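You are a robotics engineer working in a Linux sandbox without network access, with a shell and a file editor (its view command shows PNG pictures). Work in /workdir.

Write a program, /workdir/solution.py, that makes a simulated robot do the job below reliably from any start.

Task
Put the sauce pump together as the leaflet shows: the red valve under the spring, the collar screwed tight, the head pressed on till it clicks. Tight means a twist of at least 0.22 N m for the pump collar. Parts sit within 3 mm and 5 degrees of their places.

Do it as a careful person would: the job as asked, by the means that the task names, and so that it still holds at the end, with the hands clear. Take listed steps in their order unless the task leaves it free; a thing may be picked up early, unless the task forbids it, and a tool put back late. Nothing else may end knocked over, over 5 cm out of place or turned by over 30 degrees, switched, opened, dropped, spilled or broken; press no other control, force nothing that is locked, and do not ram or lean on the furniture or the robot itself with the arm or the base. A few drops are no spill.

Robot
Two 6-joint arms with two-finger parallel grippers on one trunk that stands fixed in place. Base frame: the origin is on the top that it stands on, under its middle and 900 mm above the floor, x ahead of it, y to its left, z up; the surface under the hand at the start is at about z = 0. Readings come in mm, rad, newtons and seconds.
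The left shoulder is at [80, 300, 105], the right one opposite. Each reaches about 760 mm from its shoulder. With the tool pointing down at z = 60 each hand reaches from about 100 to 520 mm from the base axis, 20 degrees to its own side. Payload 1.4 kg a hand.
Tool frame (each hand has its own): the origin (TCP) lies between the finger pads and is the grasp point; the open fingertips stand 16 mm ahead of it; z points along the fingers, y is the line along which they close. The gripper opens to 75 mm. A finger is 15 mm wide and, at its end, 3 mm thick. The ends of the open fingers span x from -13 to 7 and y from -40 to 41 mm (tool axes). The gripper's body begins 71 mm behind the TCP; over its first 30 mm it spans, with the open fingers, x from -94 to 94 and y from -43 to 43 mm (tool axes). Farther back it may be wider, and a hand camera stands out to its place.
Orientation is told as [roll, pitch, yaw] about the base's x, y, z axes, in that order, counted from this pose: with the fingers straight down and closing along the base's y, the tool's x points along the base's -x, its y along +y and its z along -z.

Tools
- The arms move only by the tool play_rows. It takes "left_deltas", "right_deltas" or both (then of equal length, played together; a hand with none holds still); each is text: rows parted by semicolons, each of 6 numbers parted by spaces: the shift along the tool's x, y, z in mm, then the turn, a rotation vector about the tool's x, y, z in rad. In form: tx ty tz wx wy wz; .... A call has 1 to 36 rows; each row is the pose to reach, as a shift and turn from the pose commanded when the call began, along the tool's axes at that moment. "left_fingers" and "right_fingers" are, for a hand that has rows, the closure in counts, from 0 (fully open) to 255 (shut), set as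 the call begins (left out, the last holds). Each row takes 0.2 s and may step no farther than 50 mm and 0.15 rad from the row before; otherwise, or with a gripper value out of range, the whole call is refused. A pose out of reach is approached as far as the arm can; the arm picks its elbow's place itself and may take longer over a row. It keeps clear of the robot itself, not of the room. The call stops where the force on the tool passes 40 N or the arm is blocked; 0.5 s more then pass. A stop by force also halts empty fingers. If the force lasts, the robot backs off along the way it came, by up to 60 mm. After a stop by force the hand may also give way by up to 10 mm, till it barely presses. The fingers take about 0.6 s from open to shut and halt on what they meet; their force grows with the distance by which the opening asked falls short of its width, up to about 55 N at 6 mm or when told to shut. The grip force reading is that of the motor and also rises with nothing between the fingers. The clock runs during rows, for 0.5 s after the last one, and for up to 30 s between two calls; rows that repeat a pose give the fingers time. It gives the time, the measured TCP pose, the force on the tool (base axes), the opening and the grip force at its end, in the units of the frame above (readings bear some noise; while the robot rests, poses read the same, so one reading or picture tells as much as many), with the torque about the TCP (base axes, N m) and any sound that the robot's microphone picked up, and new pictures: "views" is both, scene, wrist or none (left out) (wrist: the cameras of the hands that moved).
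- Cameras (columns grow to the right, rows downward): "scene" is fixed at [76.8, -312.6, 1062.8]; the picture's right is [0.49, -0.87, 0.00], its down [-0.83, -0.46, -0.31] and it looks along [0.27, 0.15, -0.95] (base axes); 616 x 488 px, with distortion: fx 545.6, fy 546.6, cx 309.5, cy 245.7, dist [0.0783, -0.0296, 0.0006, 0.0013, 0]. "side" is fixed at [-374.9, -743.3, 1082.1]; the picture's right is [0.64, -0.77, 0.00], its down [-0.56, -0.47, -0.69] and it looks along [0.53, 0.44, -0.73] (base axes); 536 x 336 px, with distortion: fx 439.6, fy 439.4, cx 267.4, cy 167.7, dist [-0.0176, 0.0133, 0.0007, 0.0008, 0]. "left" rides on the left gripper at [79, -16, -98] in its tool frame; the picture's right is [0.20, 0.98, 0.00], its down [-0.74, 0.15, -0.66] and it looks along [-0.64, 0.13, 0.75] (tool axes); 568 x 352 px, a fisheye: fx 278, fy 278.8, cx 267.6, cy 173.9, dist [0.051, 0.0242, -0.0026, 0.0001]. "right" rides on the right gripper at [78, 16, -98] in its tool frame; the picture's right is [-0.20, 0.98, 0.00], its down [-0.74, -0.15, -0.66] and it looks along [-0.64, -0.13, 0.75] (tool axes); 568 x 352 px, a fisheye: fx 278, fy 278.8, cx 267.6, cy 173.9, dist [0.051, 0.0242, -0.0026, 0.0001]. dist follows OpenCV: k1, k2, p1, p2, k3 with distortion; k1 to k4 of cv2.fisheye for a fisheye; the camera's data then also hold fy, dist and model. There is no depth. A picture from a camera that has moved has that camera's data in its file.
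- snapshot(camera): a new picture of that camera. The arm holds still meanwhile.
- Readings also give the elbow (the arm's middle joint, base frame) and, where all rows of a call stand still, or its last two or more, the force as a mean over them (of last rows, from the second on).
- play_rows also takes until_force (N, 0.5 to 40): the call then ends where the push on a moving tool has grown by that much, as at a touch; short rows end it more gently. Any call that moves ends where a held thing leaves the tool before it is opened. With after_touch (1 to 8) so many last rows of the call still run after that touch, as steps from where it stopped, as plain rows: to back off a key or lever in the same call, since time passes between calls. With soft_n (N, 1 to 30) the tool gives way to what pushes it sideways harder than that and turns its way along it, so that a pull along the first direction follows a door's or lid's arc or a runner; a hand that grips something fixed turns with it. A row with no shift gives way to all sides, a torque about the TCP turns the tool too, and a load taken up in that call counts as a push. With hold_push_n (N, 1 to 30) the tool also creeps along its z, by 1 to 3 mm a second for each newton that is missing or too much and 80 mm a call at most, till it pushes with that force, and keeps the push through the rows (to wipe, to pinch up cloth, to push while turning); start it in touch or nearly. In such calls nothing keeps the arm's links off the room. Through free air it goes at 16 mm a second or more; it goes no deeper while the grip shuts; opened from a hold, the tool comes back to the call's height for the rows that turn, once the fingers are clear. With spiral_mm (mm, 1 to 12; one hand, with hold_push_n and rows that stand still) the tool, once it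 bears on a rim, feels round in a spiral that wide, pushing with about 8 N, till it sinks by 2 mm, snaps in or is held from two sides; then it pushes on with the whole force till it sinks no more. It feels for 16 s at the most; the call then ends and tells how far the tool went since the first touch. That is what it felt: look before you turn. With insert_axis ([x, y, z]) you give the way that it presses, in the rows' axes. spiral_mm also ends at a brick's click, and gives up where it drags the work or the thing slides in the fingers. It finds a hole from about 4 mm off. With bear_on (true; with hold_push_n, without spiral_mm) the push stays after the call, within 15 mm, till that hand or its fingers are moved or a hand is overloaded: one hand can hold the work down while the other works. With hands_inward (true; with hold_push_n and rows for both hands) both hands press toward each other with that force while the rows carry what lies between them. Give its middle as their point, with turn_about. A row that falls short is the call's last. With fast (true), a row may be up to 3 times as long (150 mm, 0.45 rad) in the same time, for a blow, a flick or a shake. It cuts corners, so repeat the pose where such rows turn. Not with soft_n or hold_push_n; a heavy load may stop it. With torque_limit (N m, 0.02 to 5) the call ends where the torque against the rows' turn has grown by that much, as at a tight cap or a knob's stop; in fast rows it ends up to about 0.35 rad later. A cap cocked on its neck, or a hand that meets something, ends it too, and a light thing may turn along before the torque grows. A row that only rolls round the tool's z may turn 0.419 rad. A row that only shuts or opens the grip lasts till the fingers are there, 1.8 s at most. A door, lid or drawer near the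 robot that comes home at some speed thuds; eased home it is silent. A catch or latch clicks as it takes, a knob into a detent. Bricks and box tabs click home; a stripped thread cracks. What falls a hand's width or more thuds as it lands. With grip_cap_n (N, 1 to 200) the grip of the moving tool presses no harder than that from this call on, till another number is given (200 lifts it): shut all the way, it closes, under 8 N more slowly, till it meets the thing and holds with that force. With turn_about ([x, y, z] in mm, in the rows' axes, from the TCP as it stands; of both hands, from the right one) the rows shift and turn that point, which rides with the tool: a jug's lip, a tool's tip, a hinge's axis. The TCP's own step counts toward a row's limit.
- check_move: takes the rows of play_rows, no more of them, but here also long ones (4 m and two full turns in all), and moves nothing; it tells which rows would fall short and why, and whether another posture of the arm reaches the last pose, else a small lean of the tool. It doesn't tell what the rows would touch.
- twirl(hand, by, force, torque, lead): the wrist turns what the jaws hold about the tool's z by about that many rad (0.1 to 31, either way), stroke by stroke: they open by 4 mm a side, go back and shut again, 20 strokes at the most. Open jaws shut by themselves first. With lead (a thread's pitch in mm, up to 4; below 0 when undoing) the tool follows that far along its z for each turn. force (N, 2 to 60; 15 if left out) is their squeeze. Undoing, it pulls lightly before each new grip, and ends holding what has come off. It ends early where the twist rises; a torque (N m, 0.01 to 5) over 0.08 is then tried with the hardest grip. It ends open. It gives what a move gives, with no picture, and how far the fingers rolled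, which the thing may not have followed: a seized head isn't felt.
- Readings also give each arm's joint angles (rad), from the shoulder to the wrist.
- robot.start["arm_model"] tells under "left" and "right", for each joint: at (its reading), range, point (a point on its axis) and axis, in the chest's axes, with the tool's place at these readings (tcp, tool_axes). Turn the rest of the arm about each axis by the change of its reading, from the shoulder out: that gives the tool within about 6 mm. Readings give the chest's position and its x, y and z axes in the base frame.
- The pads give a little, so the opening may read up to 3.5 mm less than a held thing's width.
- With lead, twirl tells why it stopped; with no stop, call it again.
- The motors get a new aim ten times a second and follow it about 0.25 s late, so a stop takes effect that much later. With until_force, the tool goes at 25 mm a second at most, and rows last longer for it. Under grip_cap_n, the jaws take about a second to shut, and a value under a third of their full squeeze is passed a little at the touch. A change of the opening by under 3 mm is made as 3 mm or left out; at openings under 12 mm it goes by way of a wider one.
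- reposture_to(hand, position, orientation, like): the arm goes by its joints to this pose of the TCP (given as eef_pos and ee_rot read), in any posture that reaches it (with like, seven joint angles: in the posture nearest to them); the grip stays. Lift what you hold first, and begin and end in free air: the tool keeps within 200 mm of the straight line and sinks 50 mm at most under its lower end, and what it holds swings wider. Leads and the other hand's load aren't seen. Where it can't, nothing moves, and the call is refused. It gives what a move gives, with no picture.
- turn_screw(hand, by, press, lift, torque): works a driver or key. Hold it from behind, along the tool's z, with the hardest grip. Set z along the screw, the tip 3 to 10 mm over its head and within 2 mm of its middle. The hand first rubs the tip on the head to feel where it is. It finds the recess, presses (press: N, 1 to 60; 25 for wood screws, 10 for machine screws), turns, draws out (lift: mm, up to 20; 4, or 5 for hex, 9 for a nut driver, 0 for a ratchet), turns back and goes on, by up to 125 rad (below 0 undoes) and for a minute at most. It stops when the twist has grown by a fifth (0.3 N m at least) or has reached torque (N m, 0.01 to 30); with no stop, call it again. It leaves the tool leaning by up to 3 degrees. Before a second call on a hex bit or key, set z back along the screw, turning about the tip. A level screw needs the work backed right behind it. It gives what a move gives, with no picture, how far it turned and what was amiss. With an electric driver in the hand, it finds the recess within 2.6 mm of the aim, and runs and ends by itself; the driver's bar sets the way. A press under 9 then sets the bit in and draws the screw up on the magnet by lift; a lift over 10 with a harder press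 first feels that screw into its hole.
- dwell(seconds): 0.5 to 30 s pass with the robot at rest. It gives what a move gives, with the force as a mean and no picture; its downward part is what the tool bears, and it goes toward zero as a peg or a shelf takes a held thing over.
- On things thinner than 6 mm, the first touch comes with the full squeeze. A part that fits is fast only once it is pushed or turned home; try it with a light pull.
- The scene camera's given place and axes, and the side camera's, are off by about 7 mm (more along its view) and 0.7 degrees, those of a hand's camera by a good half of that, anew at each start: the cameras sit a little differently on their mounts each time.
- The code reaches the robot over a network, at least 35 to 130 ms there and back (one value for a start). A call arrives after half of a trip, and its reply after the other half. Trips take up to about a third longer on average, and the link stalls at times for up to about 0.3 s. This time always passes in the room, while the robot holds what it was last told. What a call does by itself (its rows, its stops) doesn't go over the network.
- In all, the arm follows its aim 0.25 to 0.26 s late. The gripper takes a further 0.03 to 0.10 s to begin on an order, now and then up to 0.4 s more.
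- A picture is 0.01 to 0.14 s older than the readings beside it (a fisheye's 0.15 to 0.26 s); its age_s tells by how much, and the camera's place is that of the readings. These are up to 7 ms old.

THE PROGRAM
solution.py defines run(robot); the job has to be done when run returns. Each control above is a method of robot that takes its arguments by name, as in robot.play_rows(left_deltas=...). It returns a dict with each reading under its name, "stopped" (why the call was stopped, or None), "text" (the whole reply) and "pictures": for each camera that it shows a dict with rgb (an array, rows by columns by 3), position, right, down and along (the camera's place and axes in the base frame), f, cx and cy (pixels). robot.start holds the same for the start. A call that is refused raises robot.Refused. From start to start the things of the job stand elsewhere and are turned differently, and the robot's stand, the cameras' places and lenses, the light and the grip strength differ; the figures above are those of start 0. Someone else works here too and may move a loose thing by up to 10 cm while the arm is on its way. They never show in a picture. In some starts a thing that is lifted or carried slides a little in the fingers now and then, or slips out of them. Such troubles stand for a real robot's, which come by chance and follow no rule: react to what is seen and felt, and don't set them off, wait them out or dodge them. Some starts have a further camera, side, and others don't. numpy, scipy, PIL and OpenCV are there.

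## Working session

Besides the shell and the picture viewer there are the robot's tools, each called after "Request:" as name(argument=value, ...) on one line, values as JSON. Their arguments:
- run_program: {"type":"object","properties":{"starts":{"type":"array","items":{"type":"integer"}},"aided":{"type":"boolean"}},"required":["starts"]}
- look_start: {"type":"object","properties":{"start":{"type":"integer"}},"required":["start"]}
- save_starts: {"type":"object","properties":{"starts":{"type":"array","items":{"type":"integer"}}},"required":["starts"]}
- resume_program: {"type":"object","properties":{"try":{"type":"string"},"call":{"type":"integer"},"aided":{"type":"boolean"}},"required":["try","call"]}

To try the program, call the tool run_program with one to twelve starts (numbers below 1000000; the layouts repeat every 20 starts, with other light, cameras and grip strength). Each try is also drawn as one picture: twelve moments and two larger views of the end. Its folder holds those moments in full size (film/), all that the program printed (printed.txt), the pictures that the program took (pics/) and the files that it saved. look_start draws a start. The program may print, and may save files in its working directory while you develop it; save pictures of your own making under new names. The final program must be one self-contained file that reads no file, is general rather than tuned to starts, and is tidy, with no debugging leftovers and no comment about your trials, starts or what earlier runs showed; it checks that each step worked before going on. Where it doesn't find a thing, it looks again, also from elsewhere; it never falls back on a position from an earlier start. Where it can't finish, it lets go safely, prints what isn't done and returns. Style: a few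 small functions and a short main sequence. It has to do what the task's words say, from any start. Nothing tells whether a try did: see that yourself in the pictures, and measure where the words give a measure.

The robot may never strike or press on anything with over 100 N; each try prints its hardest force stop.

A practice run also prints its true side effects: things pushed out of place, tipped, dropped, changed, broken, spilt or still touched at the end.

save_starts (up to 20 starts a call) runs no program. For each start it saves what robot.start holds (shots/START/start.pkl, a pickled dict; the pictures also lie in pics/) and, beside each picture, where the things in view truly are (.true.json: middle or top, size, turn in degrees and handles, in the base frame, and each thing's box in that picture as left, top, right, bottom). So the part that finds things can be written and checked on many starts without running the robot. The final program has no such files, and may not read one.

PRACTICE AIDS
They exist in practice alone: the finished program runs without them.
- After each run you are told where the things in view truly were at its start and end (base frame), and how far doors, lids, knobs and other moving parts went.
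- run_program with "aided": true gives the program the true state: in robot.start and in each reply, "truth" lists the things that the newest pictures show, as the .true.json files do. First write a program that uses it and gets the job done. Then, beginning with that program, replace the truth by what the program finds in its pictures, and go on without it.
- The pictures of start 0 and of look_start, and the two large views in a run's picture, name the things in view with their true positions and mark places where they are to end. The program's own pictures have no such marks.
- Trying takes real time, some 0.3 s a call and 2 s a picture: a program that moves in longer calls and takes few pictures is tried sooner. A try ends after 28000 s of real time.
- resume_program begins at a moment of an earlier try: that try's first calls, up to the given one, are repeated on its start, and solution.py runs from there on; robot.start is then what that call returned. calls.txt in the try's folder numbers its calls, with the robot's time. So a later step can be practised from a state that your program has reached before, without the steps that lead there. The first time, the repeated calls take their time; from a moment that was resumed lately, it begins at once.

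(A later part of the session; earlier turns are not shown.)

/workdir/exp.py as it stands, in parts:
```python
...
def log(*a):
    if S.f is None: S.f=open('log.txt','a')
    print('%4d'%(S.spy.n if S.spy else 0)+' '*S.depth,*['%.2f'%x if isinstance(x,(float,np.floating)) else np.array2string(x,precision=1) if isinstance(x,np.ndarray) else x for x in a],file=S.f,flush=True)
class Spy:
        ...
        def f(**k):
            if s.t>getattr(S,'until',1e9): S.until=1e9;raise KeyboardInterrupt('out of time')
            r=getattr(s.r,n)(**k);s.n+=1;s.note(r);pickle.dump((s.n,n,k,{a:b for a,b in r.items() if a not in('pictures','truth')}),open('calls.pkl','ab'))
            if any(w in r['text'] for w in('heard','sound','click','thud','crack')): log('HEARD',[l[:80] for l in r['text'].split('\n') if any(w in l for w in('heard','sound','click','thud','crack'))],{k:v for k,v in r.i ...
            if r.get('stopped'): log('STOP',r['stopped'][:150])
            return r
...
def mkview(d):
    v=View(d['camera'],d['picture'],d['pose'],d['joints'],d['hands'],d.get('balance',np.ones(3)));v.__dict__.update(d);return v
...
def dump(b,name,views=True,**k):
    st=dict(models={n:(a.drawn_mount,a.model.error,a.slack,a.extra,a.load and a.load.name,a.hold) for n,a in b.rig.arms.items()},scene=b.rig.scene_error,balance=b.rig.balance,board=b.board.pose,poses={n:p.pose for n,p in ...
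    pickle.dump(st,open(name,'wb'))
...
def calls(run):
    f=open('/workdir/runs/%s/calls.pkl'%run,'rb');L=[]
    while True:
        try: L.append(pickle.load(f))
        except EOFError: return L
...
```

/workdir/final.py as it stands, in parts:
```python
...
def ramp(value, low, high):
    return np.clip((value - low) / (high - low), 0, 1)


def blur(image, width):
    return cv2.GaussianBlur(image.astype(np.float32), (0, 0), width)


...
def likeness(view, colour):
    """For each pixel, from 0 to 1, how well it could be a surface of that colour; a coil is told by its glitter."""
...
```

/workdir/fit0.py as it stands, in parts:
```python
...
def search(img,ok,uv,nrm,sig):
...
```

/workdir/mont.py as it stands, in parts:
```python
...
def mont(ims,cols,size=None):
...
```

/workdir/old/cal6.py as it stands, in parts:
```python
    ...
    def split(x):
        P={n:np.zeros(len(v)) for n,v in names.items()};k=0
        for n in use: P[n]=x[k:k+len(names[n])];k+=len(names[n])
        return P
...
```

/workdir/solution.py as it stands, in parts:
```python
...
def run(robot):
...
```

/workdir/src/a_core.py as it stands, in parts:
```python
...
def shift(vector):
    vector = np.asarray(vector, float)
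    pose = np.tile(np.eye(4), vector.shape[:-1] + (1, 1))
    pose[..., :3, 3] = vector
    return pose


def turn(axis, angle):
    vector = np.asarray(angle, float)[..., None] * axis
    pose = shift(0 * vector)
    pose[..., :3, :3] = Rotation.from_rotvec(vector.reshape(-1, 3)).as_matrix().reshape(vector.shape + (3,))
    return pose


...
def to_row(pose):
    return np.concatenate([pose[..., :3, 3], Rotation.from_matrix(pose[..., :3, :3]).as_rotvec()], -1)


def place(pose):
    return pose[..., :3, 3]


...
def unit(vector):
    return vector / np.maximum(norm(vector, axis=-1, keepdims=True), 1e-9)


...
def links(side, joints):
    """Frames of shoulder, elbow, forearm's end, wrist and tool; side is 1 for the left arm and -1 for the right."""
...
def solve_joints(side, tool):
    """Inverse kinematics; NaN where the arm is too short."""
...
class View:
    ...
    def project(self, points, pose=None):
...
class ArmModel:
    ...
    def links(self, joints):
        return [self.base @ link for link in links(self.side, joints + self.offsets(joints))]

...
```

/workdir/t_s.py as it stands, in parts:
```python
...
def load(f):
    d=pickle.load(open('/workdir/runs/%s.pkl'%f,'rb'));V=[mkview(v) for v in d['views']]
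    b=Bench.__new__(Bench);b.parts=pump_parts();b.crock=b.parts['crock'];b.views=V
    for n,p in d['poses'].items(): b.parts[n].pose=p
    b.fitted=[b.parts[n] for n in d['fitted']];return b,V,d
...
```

```bash
cd /workdir && cat > t_dr2.py <<'E'
from exp import *
import re
def show(run,part='spring'):
    T=open('runs/%s/log.txt'%run).read();seg=re.search(r'MOUNT %s(.*?)(MOUNT|$)'%part,T,re.S)[1].split('\n');C={c[0]:c for c in calls(run)}
    last=None
    for l in seg:
        m=re.match(r' *(\d+) +(arrive|lower)',l)
        if not m: continue
        n=int(m[1])
        if m[2]=='arrive': last=n;continue
        if last is None or 'f29' in l or 'f33' in l: continue
        k=C[last][2];side='left' if 'left_deltas' in k else 'right'
        def tip(c):
            r=c[3];roll,pitch,h=r[side+'_ee_rot'];M=shift(r[side+'_eef_pos'])@turn(Z,h)@turn(Y,pitch)@turn(X,roll)@turn(Y,np.pi);return M
        M0=tip(C[last]);loc=place(inv(M0)@shift(place(M0@shift(PINCH))-42*Z));y=unit(M0[:3,1]*[1,1,0]);x=np.cross(Z,y);p0=place(M0@shift(loc))
        out=[]
        for i in range(last+1,n+1):
            d=place(tip(C[i])@shift(loc))-p0;out.append('%.0f,%.0f,%.0f/%.0f'%(d@x,d@y,d[2],C[i][3][side+'_ft_force'][2]))
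        print(run[-3:],last,' '.join(out));last=None
for r in sys.argv[1:]: show(r)
E
python t_dr2.py 048_start202 048_start201 048_start209 048_start214 047_start189 047_start184 048_start204 048_start205 048_start217 048_start200 048_start211
```

```text
202 407 0,-1,-2/7 1,-1,-3/10 0,-0,-4/10 0,-0,-6/12 0,-0,-8/14 0,-1,-11/14 -0,-1,-12/16 -1,-1,-10/2
202 429 0,-1,-0/6 0,-0,-1/13 0,-1,-2/15 0,-1,-2/16 -0,-0,-2/16 -1,-0,-3/20 -2,-1,-1/4 -2,-2,-0/1
202 445 0,0,0/7 -0,0,-0/10 0,1,-1/11 -0,0,-2/19 -1,1,-2/18 -4,2,-3/19 -5,2,-3/19 -6,2,-1/3 -7,1,-1/3
202 466 0,0,0/3 0,0,0/6 -1,-0,-1/9 -0,1,-2/18 -2,1,-3/22 -4,1,-0/-1 -4,2,1/0
202 484 0,0,0/3 0,0,0/6 1,0,-1/10 0,-0,-2/19 -1,-0,-3/19 -2,-0,-4/19 -4,0,-5/19 -7,0,-6/20 -6,-0,-6/16 -5,-0,-7/20 -5,-0,-9/20 -5,-0,-10/21 -5,-0,-9/22 -10,-1,-3/3 -11,-0,-1/1 -12,-0,0/-0
202 518 1,-1,-0/3 1,-0,-1/6 1,-0,-2/7 -1,-1,-3/16 -5,-1,-5/14 -7,0,-6/17 -7,0,-7/16 -8,1,-8/15 -9,1,-9/16 -10,1,-10/17 -15,0,-6/-1 -15,-1,-5/2
201 430 -0,0,-1/4 -0,-0,-1/6 -0,1,-3/10 -0,0,-6/10 -0,1,-11/10 -3,1,-12/12 -6,0,-12/12 -5,1,-13/10 -4,0,-14/12 -4,2,-15/16 -8,-1,-11/3 -10,-2,-10/2
201 453 -1,0,0/1 -1,-0,-0/2 -1,0,-1/7 -0,0,-1/8 -1,1,-2/11 -1,1,-3/14 -2,2,-4/16 -3,1,-5/17 -4,-0,-6/16 -4,1,-7/17 -4,1,-10/17 -4,1,-10/21 -7,0,-2/7 -8,-0,-1/2
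201 482 -1,0,0/2 -1,1,-0/-0 -1,1,-1/3 -0,-0,-2/6 -0,0,-3/11 -1,1,-5/11 -1,1,-8/13 -1,1,-13/12 -2,0,-10/-0 -2,-1,-9/0
209 388 0,0,-1/6 1,-1,-2/12 1,-1,-4/14 0,1,-8/15 0,1,-11/14 -0,1,-12/14 0,1,-13/15 -0,1,-10/5 2,-0,-9/-1
209 408 -0,-0,1/3 0,-1,-0/2 0,-1,-1/7 -1,-0,-2/13 -2,-0,-3/16 -2,-0,-3/17 -2,-2,-4/16 -3,0,-4/18 -4,-1,0/-1 -4,-2,1/2
209 430 -0,0,-0/7 0,-1,-1/5 -0,1,-3/11 -3,-0,-4/14 -4,0,-5/14 -4,0,-6/17 -4,-0,-6/18 -3,0,-8/19 -7,-1,-1/3 -7,-1,0/-1 -5,-2,-0/2
209 453 -0,-1,-0/2 0,-1,-1/4 0,-1,-2/7 1,-1,-3/14 0,-1,-4/17 0,-1,-6/17 -0,-1,-9/19 -1,0,-11/21 -2,0,-12/20 -3,0,-13/21 -8,-0,-1/8 -10,0,1/-1 -9,1,1/-2
209 474 -3,1,1/1 -3,1,1/1 -2,-1,0/7 -3,1,-1/6 -2,1,-1/11 -2,0,-3/13 -2,0,-4/17 -2,1,-6/18 -2,0,-10/19 -2,-0,-11/20 -4,0,-13/21 -5,-1,-13/22 -11,1,-1/8 -11,1,1/2 -11,1,2/0Traceback (most recent call last):
  File "/workdir/t_dr2.py", line 20, in <module>
    for r in sys.argv[1:]: show(r)
                           ~~~~^^^
  File "/workdir/t_dr2.py", line 18, in show
    d=place(tip(C[i])@shift(loc))-p0;out.append('%.0f,%.0f,%.0f/%.0f'%(d@x,d@y,d[2],C[i][3][side+'_ft_force'][2]))
            ~~~^^^^^^
  File "/workdir/t_dr2.py", line 14, in tip
    r=c[3];roll,pitch,h=r[side+'_ee_rot'];M=shift(r[side+'_eef_pos'])@turn(Z,h)@turn(Y,pitch)@turn(X,roll)@turn(Y,np.pi);return M
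                        ~^^^^^^^^^^^^^^^^
KeyError: 'left_ee_rot'
```

```bash
cd /workdir && cat > t_dr3.py <<'E'
from exp import *
def seq(run,a,b):
    C={c[0]:c for c in calls(run)};side='left' if 'left_deltas' in C[a][2] else 'right';sg=SIDES[side];q0=None
    for i in range(a,b+1):
        if i not in C or C[i][1]!='play_rows': continue
        r=C[i][3];roll,pitch,h=r[side+'_ee_rot'];M=shift(r[side+'_eef_pos'])@turn(Z,h)@turn(Y,pitch)@turn(X,roll)@turn(Y,np.pi);q=solve_joints(sg,M)
        J=np.array([to_row(inv(shift(place(M)))@links(sg,q+1e-4*e)[-1]@inv(M)@shift(place(M)))/1e-4 for e in np.eye(6)])
        w=np.r_[r[side+'_ft_force'],np.array(r[side+'_torque'])*1000];tau=J@w/1000
        if q0 is None: q0=q;print(run,'q',q,'dz/dq',J[:,2].round(),'dx/dq',(J[:,:3]@unit(np.cross(Z,M[:3,1]))).round())
        print(i,'dq',((q-q0)/DEG).round(2),'tau',tau.round(1),'F',w[:3].round())
seq('048_start209',453,467);seq('048_start202',445,454);seq('048_start209',474,490)
E
python t_dr3.py
```

```text
048_start209 q [1.14 0.14 1.63 0.46 1.71 0.26] dz/dq [  -0. -452. -416. -164.    7.    5.] dx/dq [113. -88. 164. 174. -35.  -0.]
453 dq [0. 0. 0. 0. 0. 0.] tau [ 0.  -1.1 -0.8 -0.2  0.  -0. ] F [-0.  1.  2.]
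454 dq [ 0.06  0.43 -0.75  0.75 -0.1  -0.07] tau [ 0.4 -1.1 -0.4  0.1 -0.1  0. ] F [-2.  2.  2.]
455 dq [ 0.11  0.42 -0.67  0.75 -0.06 -0.06] tau [-0.3 -1.9 -1.5 -0.4  0.2 -0. ] F [0. 1. 4.]
456 dq [ 0.06  0.62 -0.79  0.91 -0.17 -0.15] tau [ 0.1 -3.5 -2.5 -0.7 -0.   0. ] F [-1.  2.  7.]
457 dq [ 0.14  0.37 -0.07  0.19 -0.13 -0.11] tau [ 0.5 -6.3 -5.  -1.5 -0.1  0.1] F [-2.  2. 14.]
458 dq [ 0.1   0.29  0.3  -0.29 -0.14 -0.12] tau [ 0.1 -8.1 -5.9 -1.6  0.   0.1] F [-3.  5. 17.]
459 dq [ 0.17  0.4   0.54 -0.5   0.   -0.04] tau [ 0.4 -8.  -5.8 -1.6 -0.1  0.1] F [-3.  5. 17.]
460 dq [ 0.02  0.44  1.23 -1.19 -0.18 -0.11] tau [-0.1 -8.9 -6.7 -2.   0.1  0.1] F [-2.  5. 19.]
461 dq [-0.11  0.2   2.37 -2.58 -0.13 -0.1 ] tau [ 0.2 -9.8 -7.1 -1.9  0.1  0. ] F [-4.  6. 21.]
462 dq [-0.15  0.17  2.81 -3.28 -0.18 -0.29] tau [ 0.5 -9.7 -7.2 -2.   0.1  0. ] F [-4.  6. 20.]
463 dq [-0.11  0.29  2.9  -3.48 -0.15 -0.27] tau [  0.1 -10.   -7.3  -2.    0.3  -0.1] F [-4.  6. 21.]
464 dq [-0.11 -0.17  2.06 -4.17  0.16 -0.35] tau [ 0.4 -4.1 -1.9  0.   0.  -0. ] F [-4.  6.  8.]
465 dq [-0.3  -0.03  1.57 -3.96 -0.08 -0.51] tau [ 0.3  0.1  0.6  0.4 -0.1  0. ] F [-1.  1. -1.]
466 dq [-0.31 -0.02  1.36 -3.62  0.07 -0.72] tau [ 0.1  0.6  0.9  0.5 -0.   0. ] F [-1.  1. -2.]
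048_start202 q [1.11 0.15 1.38 1.2  1.75 0.34] dz/dq [  -0. -341. -301.  -59.   13.   -1.] dx/dq [121. -87. 155. 220. -57.  -0.]
445 dq [0. 0. 0. 0. 0. 0.] tau [-0.1 -1.2 -0.4  0.5  0.1 -0.1] F [-1. -2.  3.]
446 dq [ 0.03 -0.82  1.12 -0.97  0.01 -0.08] tau [ 0.2 -2.3 -2.2 -0.5  0.   0. ] F [-0.  1.  7.]
447 dq [ 0.01 -1.22  1.77 -1.57 -0.06 -0.26] tau [-0.1 -3.4 -3.2 -0.7  0.2 -0. ] F [ 0.  1. 10.]
448 dq [ 0.07 -0.34  0.73 -0.63 -0.13 -0.34] tau [-0.2 -3.8 -2.6  0.2  0.3 -0.1] F [-1. -3. 11.]
449 dq [ 0.03 -0.59  1.22 -1.09 -0.08 -0.31] tau [-0.1 -6.4 -5.4 -0.7  0.3 -0.1] F [-0. -1. 19.]
450 dq [ 0.08 -0.69  1.52 -1.56  0.04 -0.3 ] tau [ 0.1 -6.3 -4.9 -0.3  0.2 -0. ] F [-2. -2. 18.]
451 dq [ 0.06 -0.79  1.9  -2.41  0.01 -0.36] tau [-0.1 -6.5 -5.4 -0.7  0.4 -0.1] F [-1. -2. 19.]
452 dq [ 0.14 -1.02  2.4  -3.11  0.19 -0.36] tau [-0.2 -6.4 -5.7 -1.   0.4 -0. ] F [ 0. -0. 19.]
453 dq [ 0.13 -1.49  2.66 -3.65  0.32 -0.39] tau [-0.1 -1.  -1.1 -0.3  0.2 -0. ] F [1. 0. 3.]
454 dq [ 0.06 -1.83  3.04 -4.    0.32 -0.41] tau [-0.  -0.8 -1.4 -0.8  0.1  0. ] F [1. 2. 3.]
048_start209 q [1.15 0.15 1.62 0.47 1.72 0.29] dz/dq [   0. -453. -415. -163.    7.    6.] dx/dq [125. -87. 163. 174. -39.  -0.]
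474 dq [0. 0. 0. 0. 0. 0.] tau [ 0.3 -1.9 -1.5 -0.5 -0.1  0. ] F [-1.  1.  4.]
475 dq [-0.1  -0.07  0.34 -1.    0.09 -0.08] tau [-0.1 -0.2 -0.6 -0.4  0.  -0. ] F [ 1. -1.  1.]
476 dq [-0.08  0.08  0.17 -0.83  0.2  -0.01] tau [ 0.4 -0.7 -0.1  0.2 -0.1  0. ] F [-2.  2.  1.]
477 dq [ 0.07  0.1   0.19 -0.77  0.14  0.01] tau [-0.2 -3.2 -2.7 -0.9  0.1 -0. ] F [0. 1. 7.]
478 dq [-0.22  0.35 -0.04 -0.49 -0.   -0.06] tau [-0.2 -2.9 -1.7 -0.3  0.1  0. ] F [-1.  3.  6.]
479 dq [-0.13 -0.08  0.84 -1.37  0.04 -0.05] tau [ 0.2 -5.2 -4.2 -1.4 -0.   0.1] F [-1.  2. 11.]
480 dq [-0.09  0.04  0.88 -1.37 -0.06 -0.07] tau [ 0.1 -6.4 -4.3 -1.   0.   0. ] F [-3.  5. 13.]
481 dq [-0.07 -0.37  1.85 -2.36 -0.01 -0.11] tau [ 0.2 -8.3 -5.4 -1.2  0.   0.1] F [-4.  8. 17.]
482 dq [-0.16 -0.45  2.64 -3.13  0.01 -0.04] tau [ 0.1 -8.6 -6.2 -1.7  0.1  0.1] F [-3.  6. 18.]
483 dq [-0.08 -0.89  4.22 -4.83  0.08 -0.09] tau [ 0.5 -9.  -6.5 -1.8 -0.1  0.1] F [-4.  6. 19.]
484 dq [ 0.14 -0.86  4.65 -5.3   0.47 -0.06] tau [ 0.2 -9.8 -6.8 -1.7  0.1  0.1] F [-4.  8. 20.]
485 dq [ 0.07 -0.99  5.53 -6.65  0.62 -0.09] tau [  0.3 -10.   -7.   -1.8   0.1   0. ] F [-4.  8. 21.]
486 dq [ 0.26 -1.29  6.55 -8.16  0.85 -0.02] tau [ -0.3 -10.7  -8.1  -2.5   0.3   0. ] F [-2.  7. 22.]
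487 dq [ 0.07 -2.42  6.88 -9.97  1.35  0.03] tau [-0.4 -4.  -2.5 -0.5  0.2 -0.1] F [-1.  5.  8.]
488 dq [  0.19  -2.75   7.11 -10.31   1.6    0.18] tau [-0.3 -1.  -0.7 -0.2  0.1 -0.1] F [0. 1. 2.]
489 dq [  0.18  -2.92   7.32 -10.55   1.71   0.3 ] tau [-0.1 -0.  -0.2 -0.1  0.1 -0. ] F [ 1. -0.  0.]
```

```bash
cd /workdir && cat > t_dr4.py <<'E'
from exp import *
import re
R=[]
for d in sorted(glob.glob('runs/04[5-8]_*')):
    run=d[5:];C={c[0]:c for c in calls(run)};part=None
    for l in open(d+'/log.txt'):
        if (m:=re.search(r'MOUNT (.*?) cpu',l)): part=m[1]
        m=re.match(r' *(\d+) +lower f(\d+) left (\S+) maxF (\d+)',l)
        if not m or int(m[4])<8: continue
        n=int(m[1])
        if n not in C or C[n][1]!='play_rows': continue
        side='left' if 'left_deltas' in C[n][2] else 'right';sg=SIDES[side]
        def st(i):
            r=C[i][3];roll,pitch,h=r[side+'_ee_rot'];M=shift(r[side+'_eef_pos'])@turn(Z,h)@turn(Y,pitch)@turn(X,roll)@turn(Y,np.pi);return M,np.array(r[side+'_ft_force']),np.array(r[side+'_torque'])
        try: F=[st(i)[1][2] for i in range(n-3,n+1)]
        except KeyError: continue
        ks=[k for k in range(3) if F[k]-F[k+1]>5]
        if not ks or F[3]>6: continue
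        M1,f1,t1=st(n-3+ks[0]);M0,f0,t0=st(n)
        L={'spring':42,'plunger':58,'valve':12,'barrel':30,'lid':20,'head':10}.get(part,15)
        loc=place(inv(M1)@shift(place(M1@shift(PINCH))-L*Z));q=solve_joints(sg,M1);p1=place(M1@shift(loc))
        J=np.array([(place(links(sg,q+1e-4*e)[-1]@shift(loc))-p1)/1e-4 for e in np.eye(6)])
        R.append(dict(run=run,part=part,f=int(m[2]),F=f1,F0=f0,T=t1,q=q,J=J,d=p1-place(M0@shift(loc)),M=M1))
pickle.dump(R,open('v/flex.pkl','wb'));print(len(R))
E
python t_dr4.py; cat > t_dr5.py <<'E'
from exp import *
R=pickle.load(open('v/flex.pkl','rb'))
for grp in (['spring','plunger'],['valve','barrel','lid','head']):
  print(grp)
  for lo,hi in((8,12),(12,15),(15,17),(17,19),(19,21),(21,24),(24,28),(28,33),(33,45)):
    Q=[r for r in R if lo<=r['F'][2]<hi and r['part'] in grp]
    if len(Q)<3: continue
    th=np.array([r['d'][2]/r['J'][2,2] for r in Q])/DEG
    u=[unit(r['J'][2]*[1,1,0]) for r in Q];lat=np.array([r['d']@a for r,a in zip(Q,u)]);pred=np.array([t*DEG*r['J'][2]@a for t,r,a in zip(th,Q,u)]);cr=np.array([r['d']@np.cross(Z,a) for r,a in zip(Q,u)])
    print(lo,hi,len(Q),'sink %.1f sd %.1f'%(-np.mean([r['d'][2] for r in Q]),np.std([r['d'][2] for r in Q])),'elbow deg %.2f sd %.2f'%(th.mean(),th.std()),'lat %.1f sd %.1f pred %.1f res sd %.1f cross %.1f'%(lat.mean(),lat.std(),pred.mean(),(lat-pred).std(),cr.std()))
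E
python t_dr5.py
```

```text
687
['spring', 'plunger']
8 12 16 sink 1.8 sd 1.2 elbow deg 0.31 sd 0.18 lat 0.8 sd 0.6 pred 1.3 res sd 0.9 cross 1.2
12 15 15 sink 2.7 sd 1.2 elbow deg 0.47 sd 0.22 lat 0.8 sd 0.4 pred 1.8 res sd 0.9 cross 1.0
15 17 16 sink 2.6 sd 1.0 elbow deg 0.45 sd 0.17 lat 1.3 sd 1.8 pred 1.7 res sd 1.6 cross 1.3
17 19 24 sink 5.5 sd 6.5 elbow deg 0.89 sd 0.84 lat 2.3 sd 3.0 pred 3.2 res sd 1.8 cross 0.9
19 21 22 sink 5.2 sd 3.3 elbow deg 0.81 sd 0.40 lat 1.8 sd 1.8 pred 3.0 res sd 1.5 cross 1.3
21 24 32 sink 8.0 sd 3.5 elbow deg 1.30 sd 0.50 lat 2.2 sd 1.4 pred 5.3 res sd 1.7 cross 1.2
24 28 10 sink 8.4 sd 2.4 elbow deg 1.55 sd 0.49 lat 3.1 sd 0.9 pred 6.7 res sd 2.4 cross 0.8
28 33 30 sink 9.7 sd 2.3 elbow deg 1.79 sd 0.44 lat 3.4 sd 1.9 pred 7.8 res sd 3.0 cross 1.4
33 45 27 sink 9.3 sd 1.5 elbow deg 1.60 sd 0.24 lat 3.4 sd 0.5 pred 7.1 res sd 1.3 cross 1.0
['valve', 'barrel', 'lid', 'head']
8 12 112 sink 1.7 sd 1.3 elbow deg 0.29 sd 0.20 lat 0.6 sd 0.7 pred 1.1 res sd 0.9 cross 0.6
12 15 52 sink 2.6 sd 1.4 elbow deg 0.45 sd 0.22 lat 0.6 sd 0.5 pred 1.5 res sd 0.8 cross 1.0
15 17 54 sink 3.5 sd 1.3 elbow deg 0.57 sd 0.18 lat 0.3 sd 0.6 pred 1.8 res sd 0.7 cross 0.9
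17 19 16 sink 4.4 sd 2.6 elbow deg 0.73 sd 0.34 lat 1.0 sd 0.5 pred 2.7 res sd 1.1 cross 0.9
19 21 17 sink 5.6 sd 3.0 elbow deg 0.85 sd 0.36 lat 0.9 sd 0.9 pred 3.1 res sd 1.2 cross 0.9
21 24 9 sink 7.8 sd 3.6 elbow deg 1.21 sd 0.53 lat 1.6 sd 1.2 pred 4.5 res sd 2.7 cross 1.9
24 28 50 sink 8.7 sd 1.8 elbow deg 1.50 sd 0.27 lat 2.8 sd 0.9 pred 6.3 res sd 1.4 cross 1.0
28 33 7 sink 8.0 sd 1.4 elbow deg 1.34 sd 0.18 lat 2.9 sd 1.1 pred 5.1 res sd 1.1 cross 0.7
```

```bash
cd /workdir && cat > t_bg.py <<'E'
from exp import *
def pair(run,n):
    d=pickle.load(open('runs/%s/s%04d.pkl'%(run,n),'rb'));return [mkview(v) for v in d['views']],d
def crop(v,img,c,half=40,size=200):
    d=c-place(v.pose);r=unit(np.cross(d,Z));u=unit(np.cross(r,d));a,b=np.meshgrid(np.linspace(-half,half,size),np.linspace(half,-half,size))
    im=cv2.remap(img,v.project(c+a[...,None]*r+b[...,None]*u).astype(np.float32),None,cv2.INTER_CUBIC)
    return im[...,::-1] if im.ndim==3 else cv2.cvtColor((np.clip(im,0,1)*255).astype(np.uint8),cv2.COLOR_GRAY2BGR)
I=[]
for run,ref,ns in (('048_start202',399,(428,465,483,517)),('048_start209',None,None),('047_start184',None,None)):
    F=sorted(int(f.split('/')[-1][1:5]) for f in glob.glob('runs/%s/s*_spring.jpg'%run))
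    if ref is None: ref=F[0];ns=F[3:9:3]
    R,_=pair(run,ref)
    for n in ns:
        V,d=pair(run,n);v=V[1];c=place(d['poses']['barrel'])+112*Z
        diff=norm(blur(v.picture['rgb'],.7)-blur(R[1].picture['rgb'],.7),axis=-1).astype(np.float32)
        ch=ramp(cv2.morphologyEx(diff,cv2.MORPH_CLOSE,np.ones((5,5))),12,45).astype(np.float32)
        I+=[crop(v,v.picture['rgb'],c),crop(v,likeness(v,'coil'),c),crop(v,ch,c)]
cv2.imwrite('/tmp/a.png',mont(I,6))
E
python t_bg.py
```

```text
(no output)
```

View /tmp/a.png

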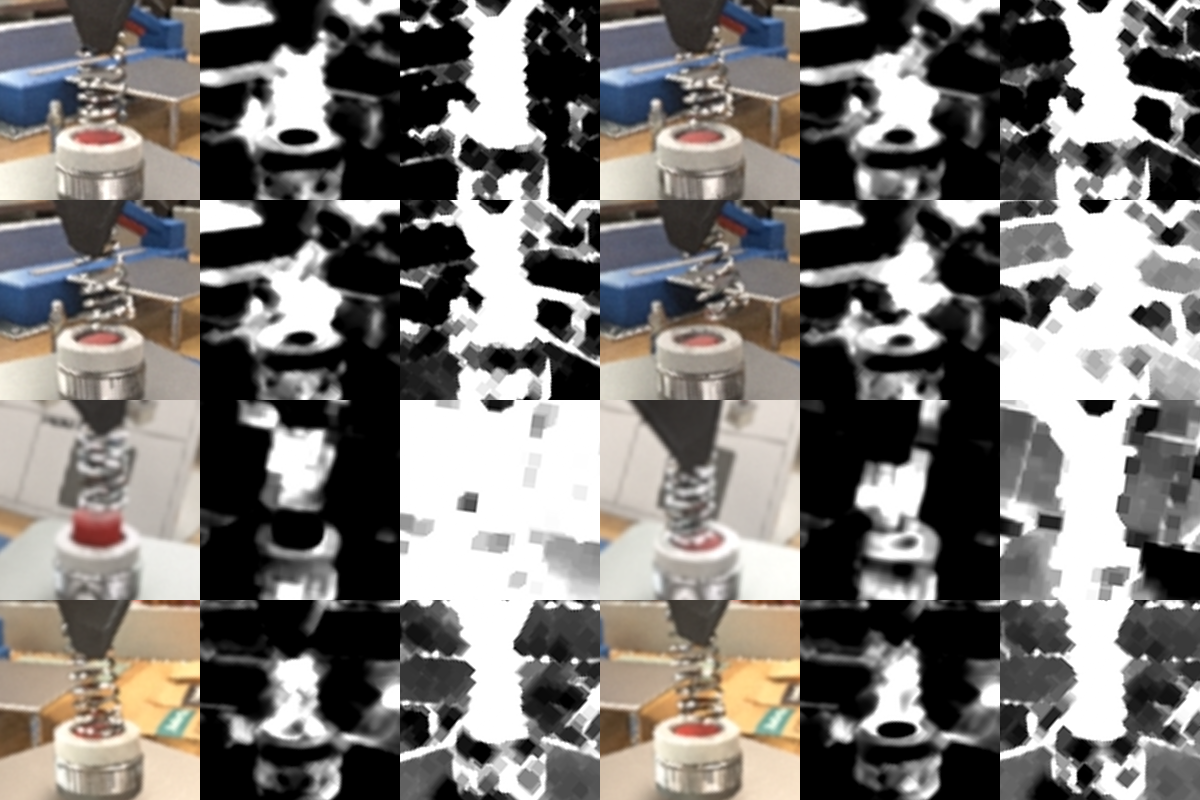

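```bash
cd /workdir; wc -l src/*.py
```

```text
   490 src/a_core.py
   253 src/b_shapes.py
   298 src/c_see.py
   107 src/d_calib.py
   199 src/e_plan.py
   248 src/f_job.py
   414 src/g_work.py
    23 src/h_main.py
  2032 total
```

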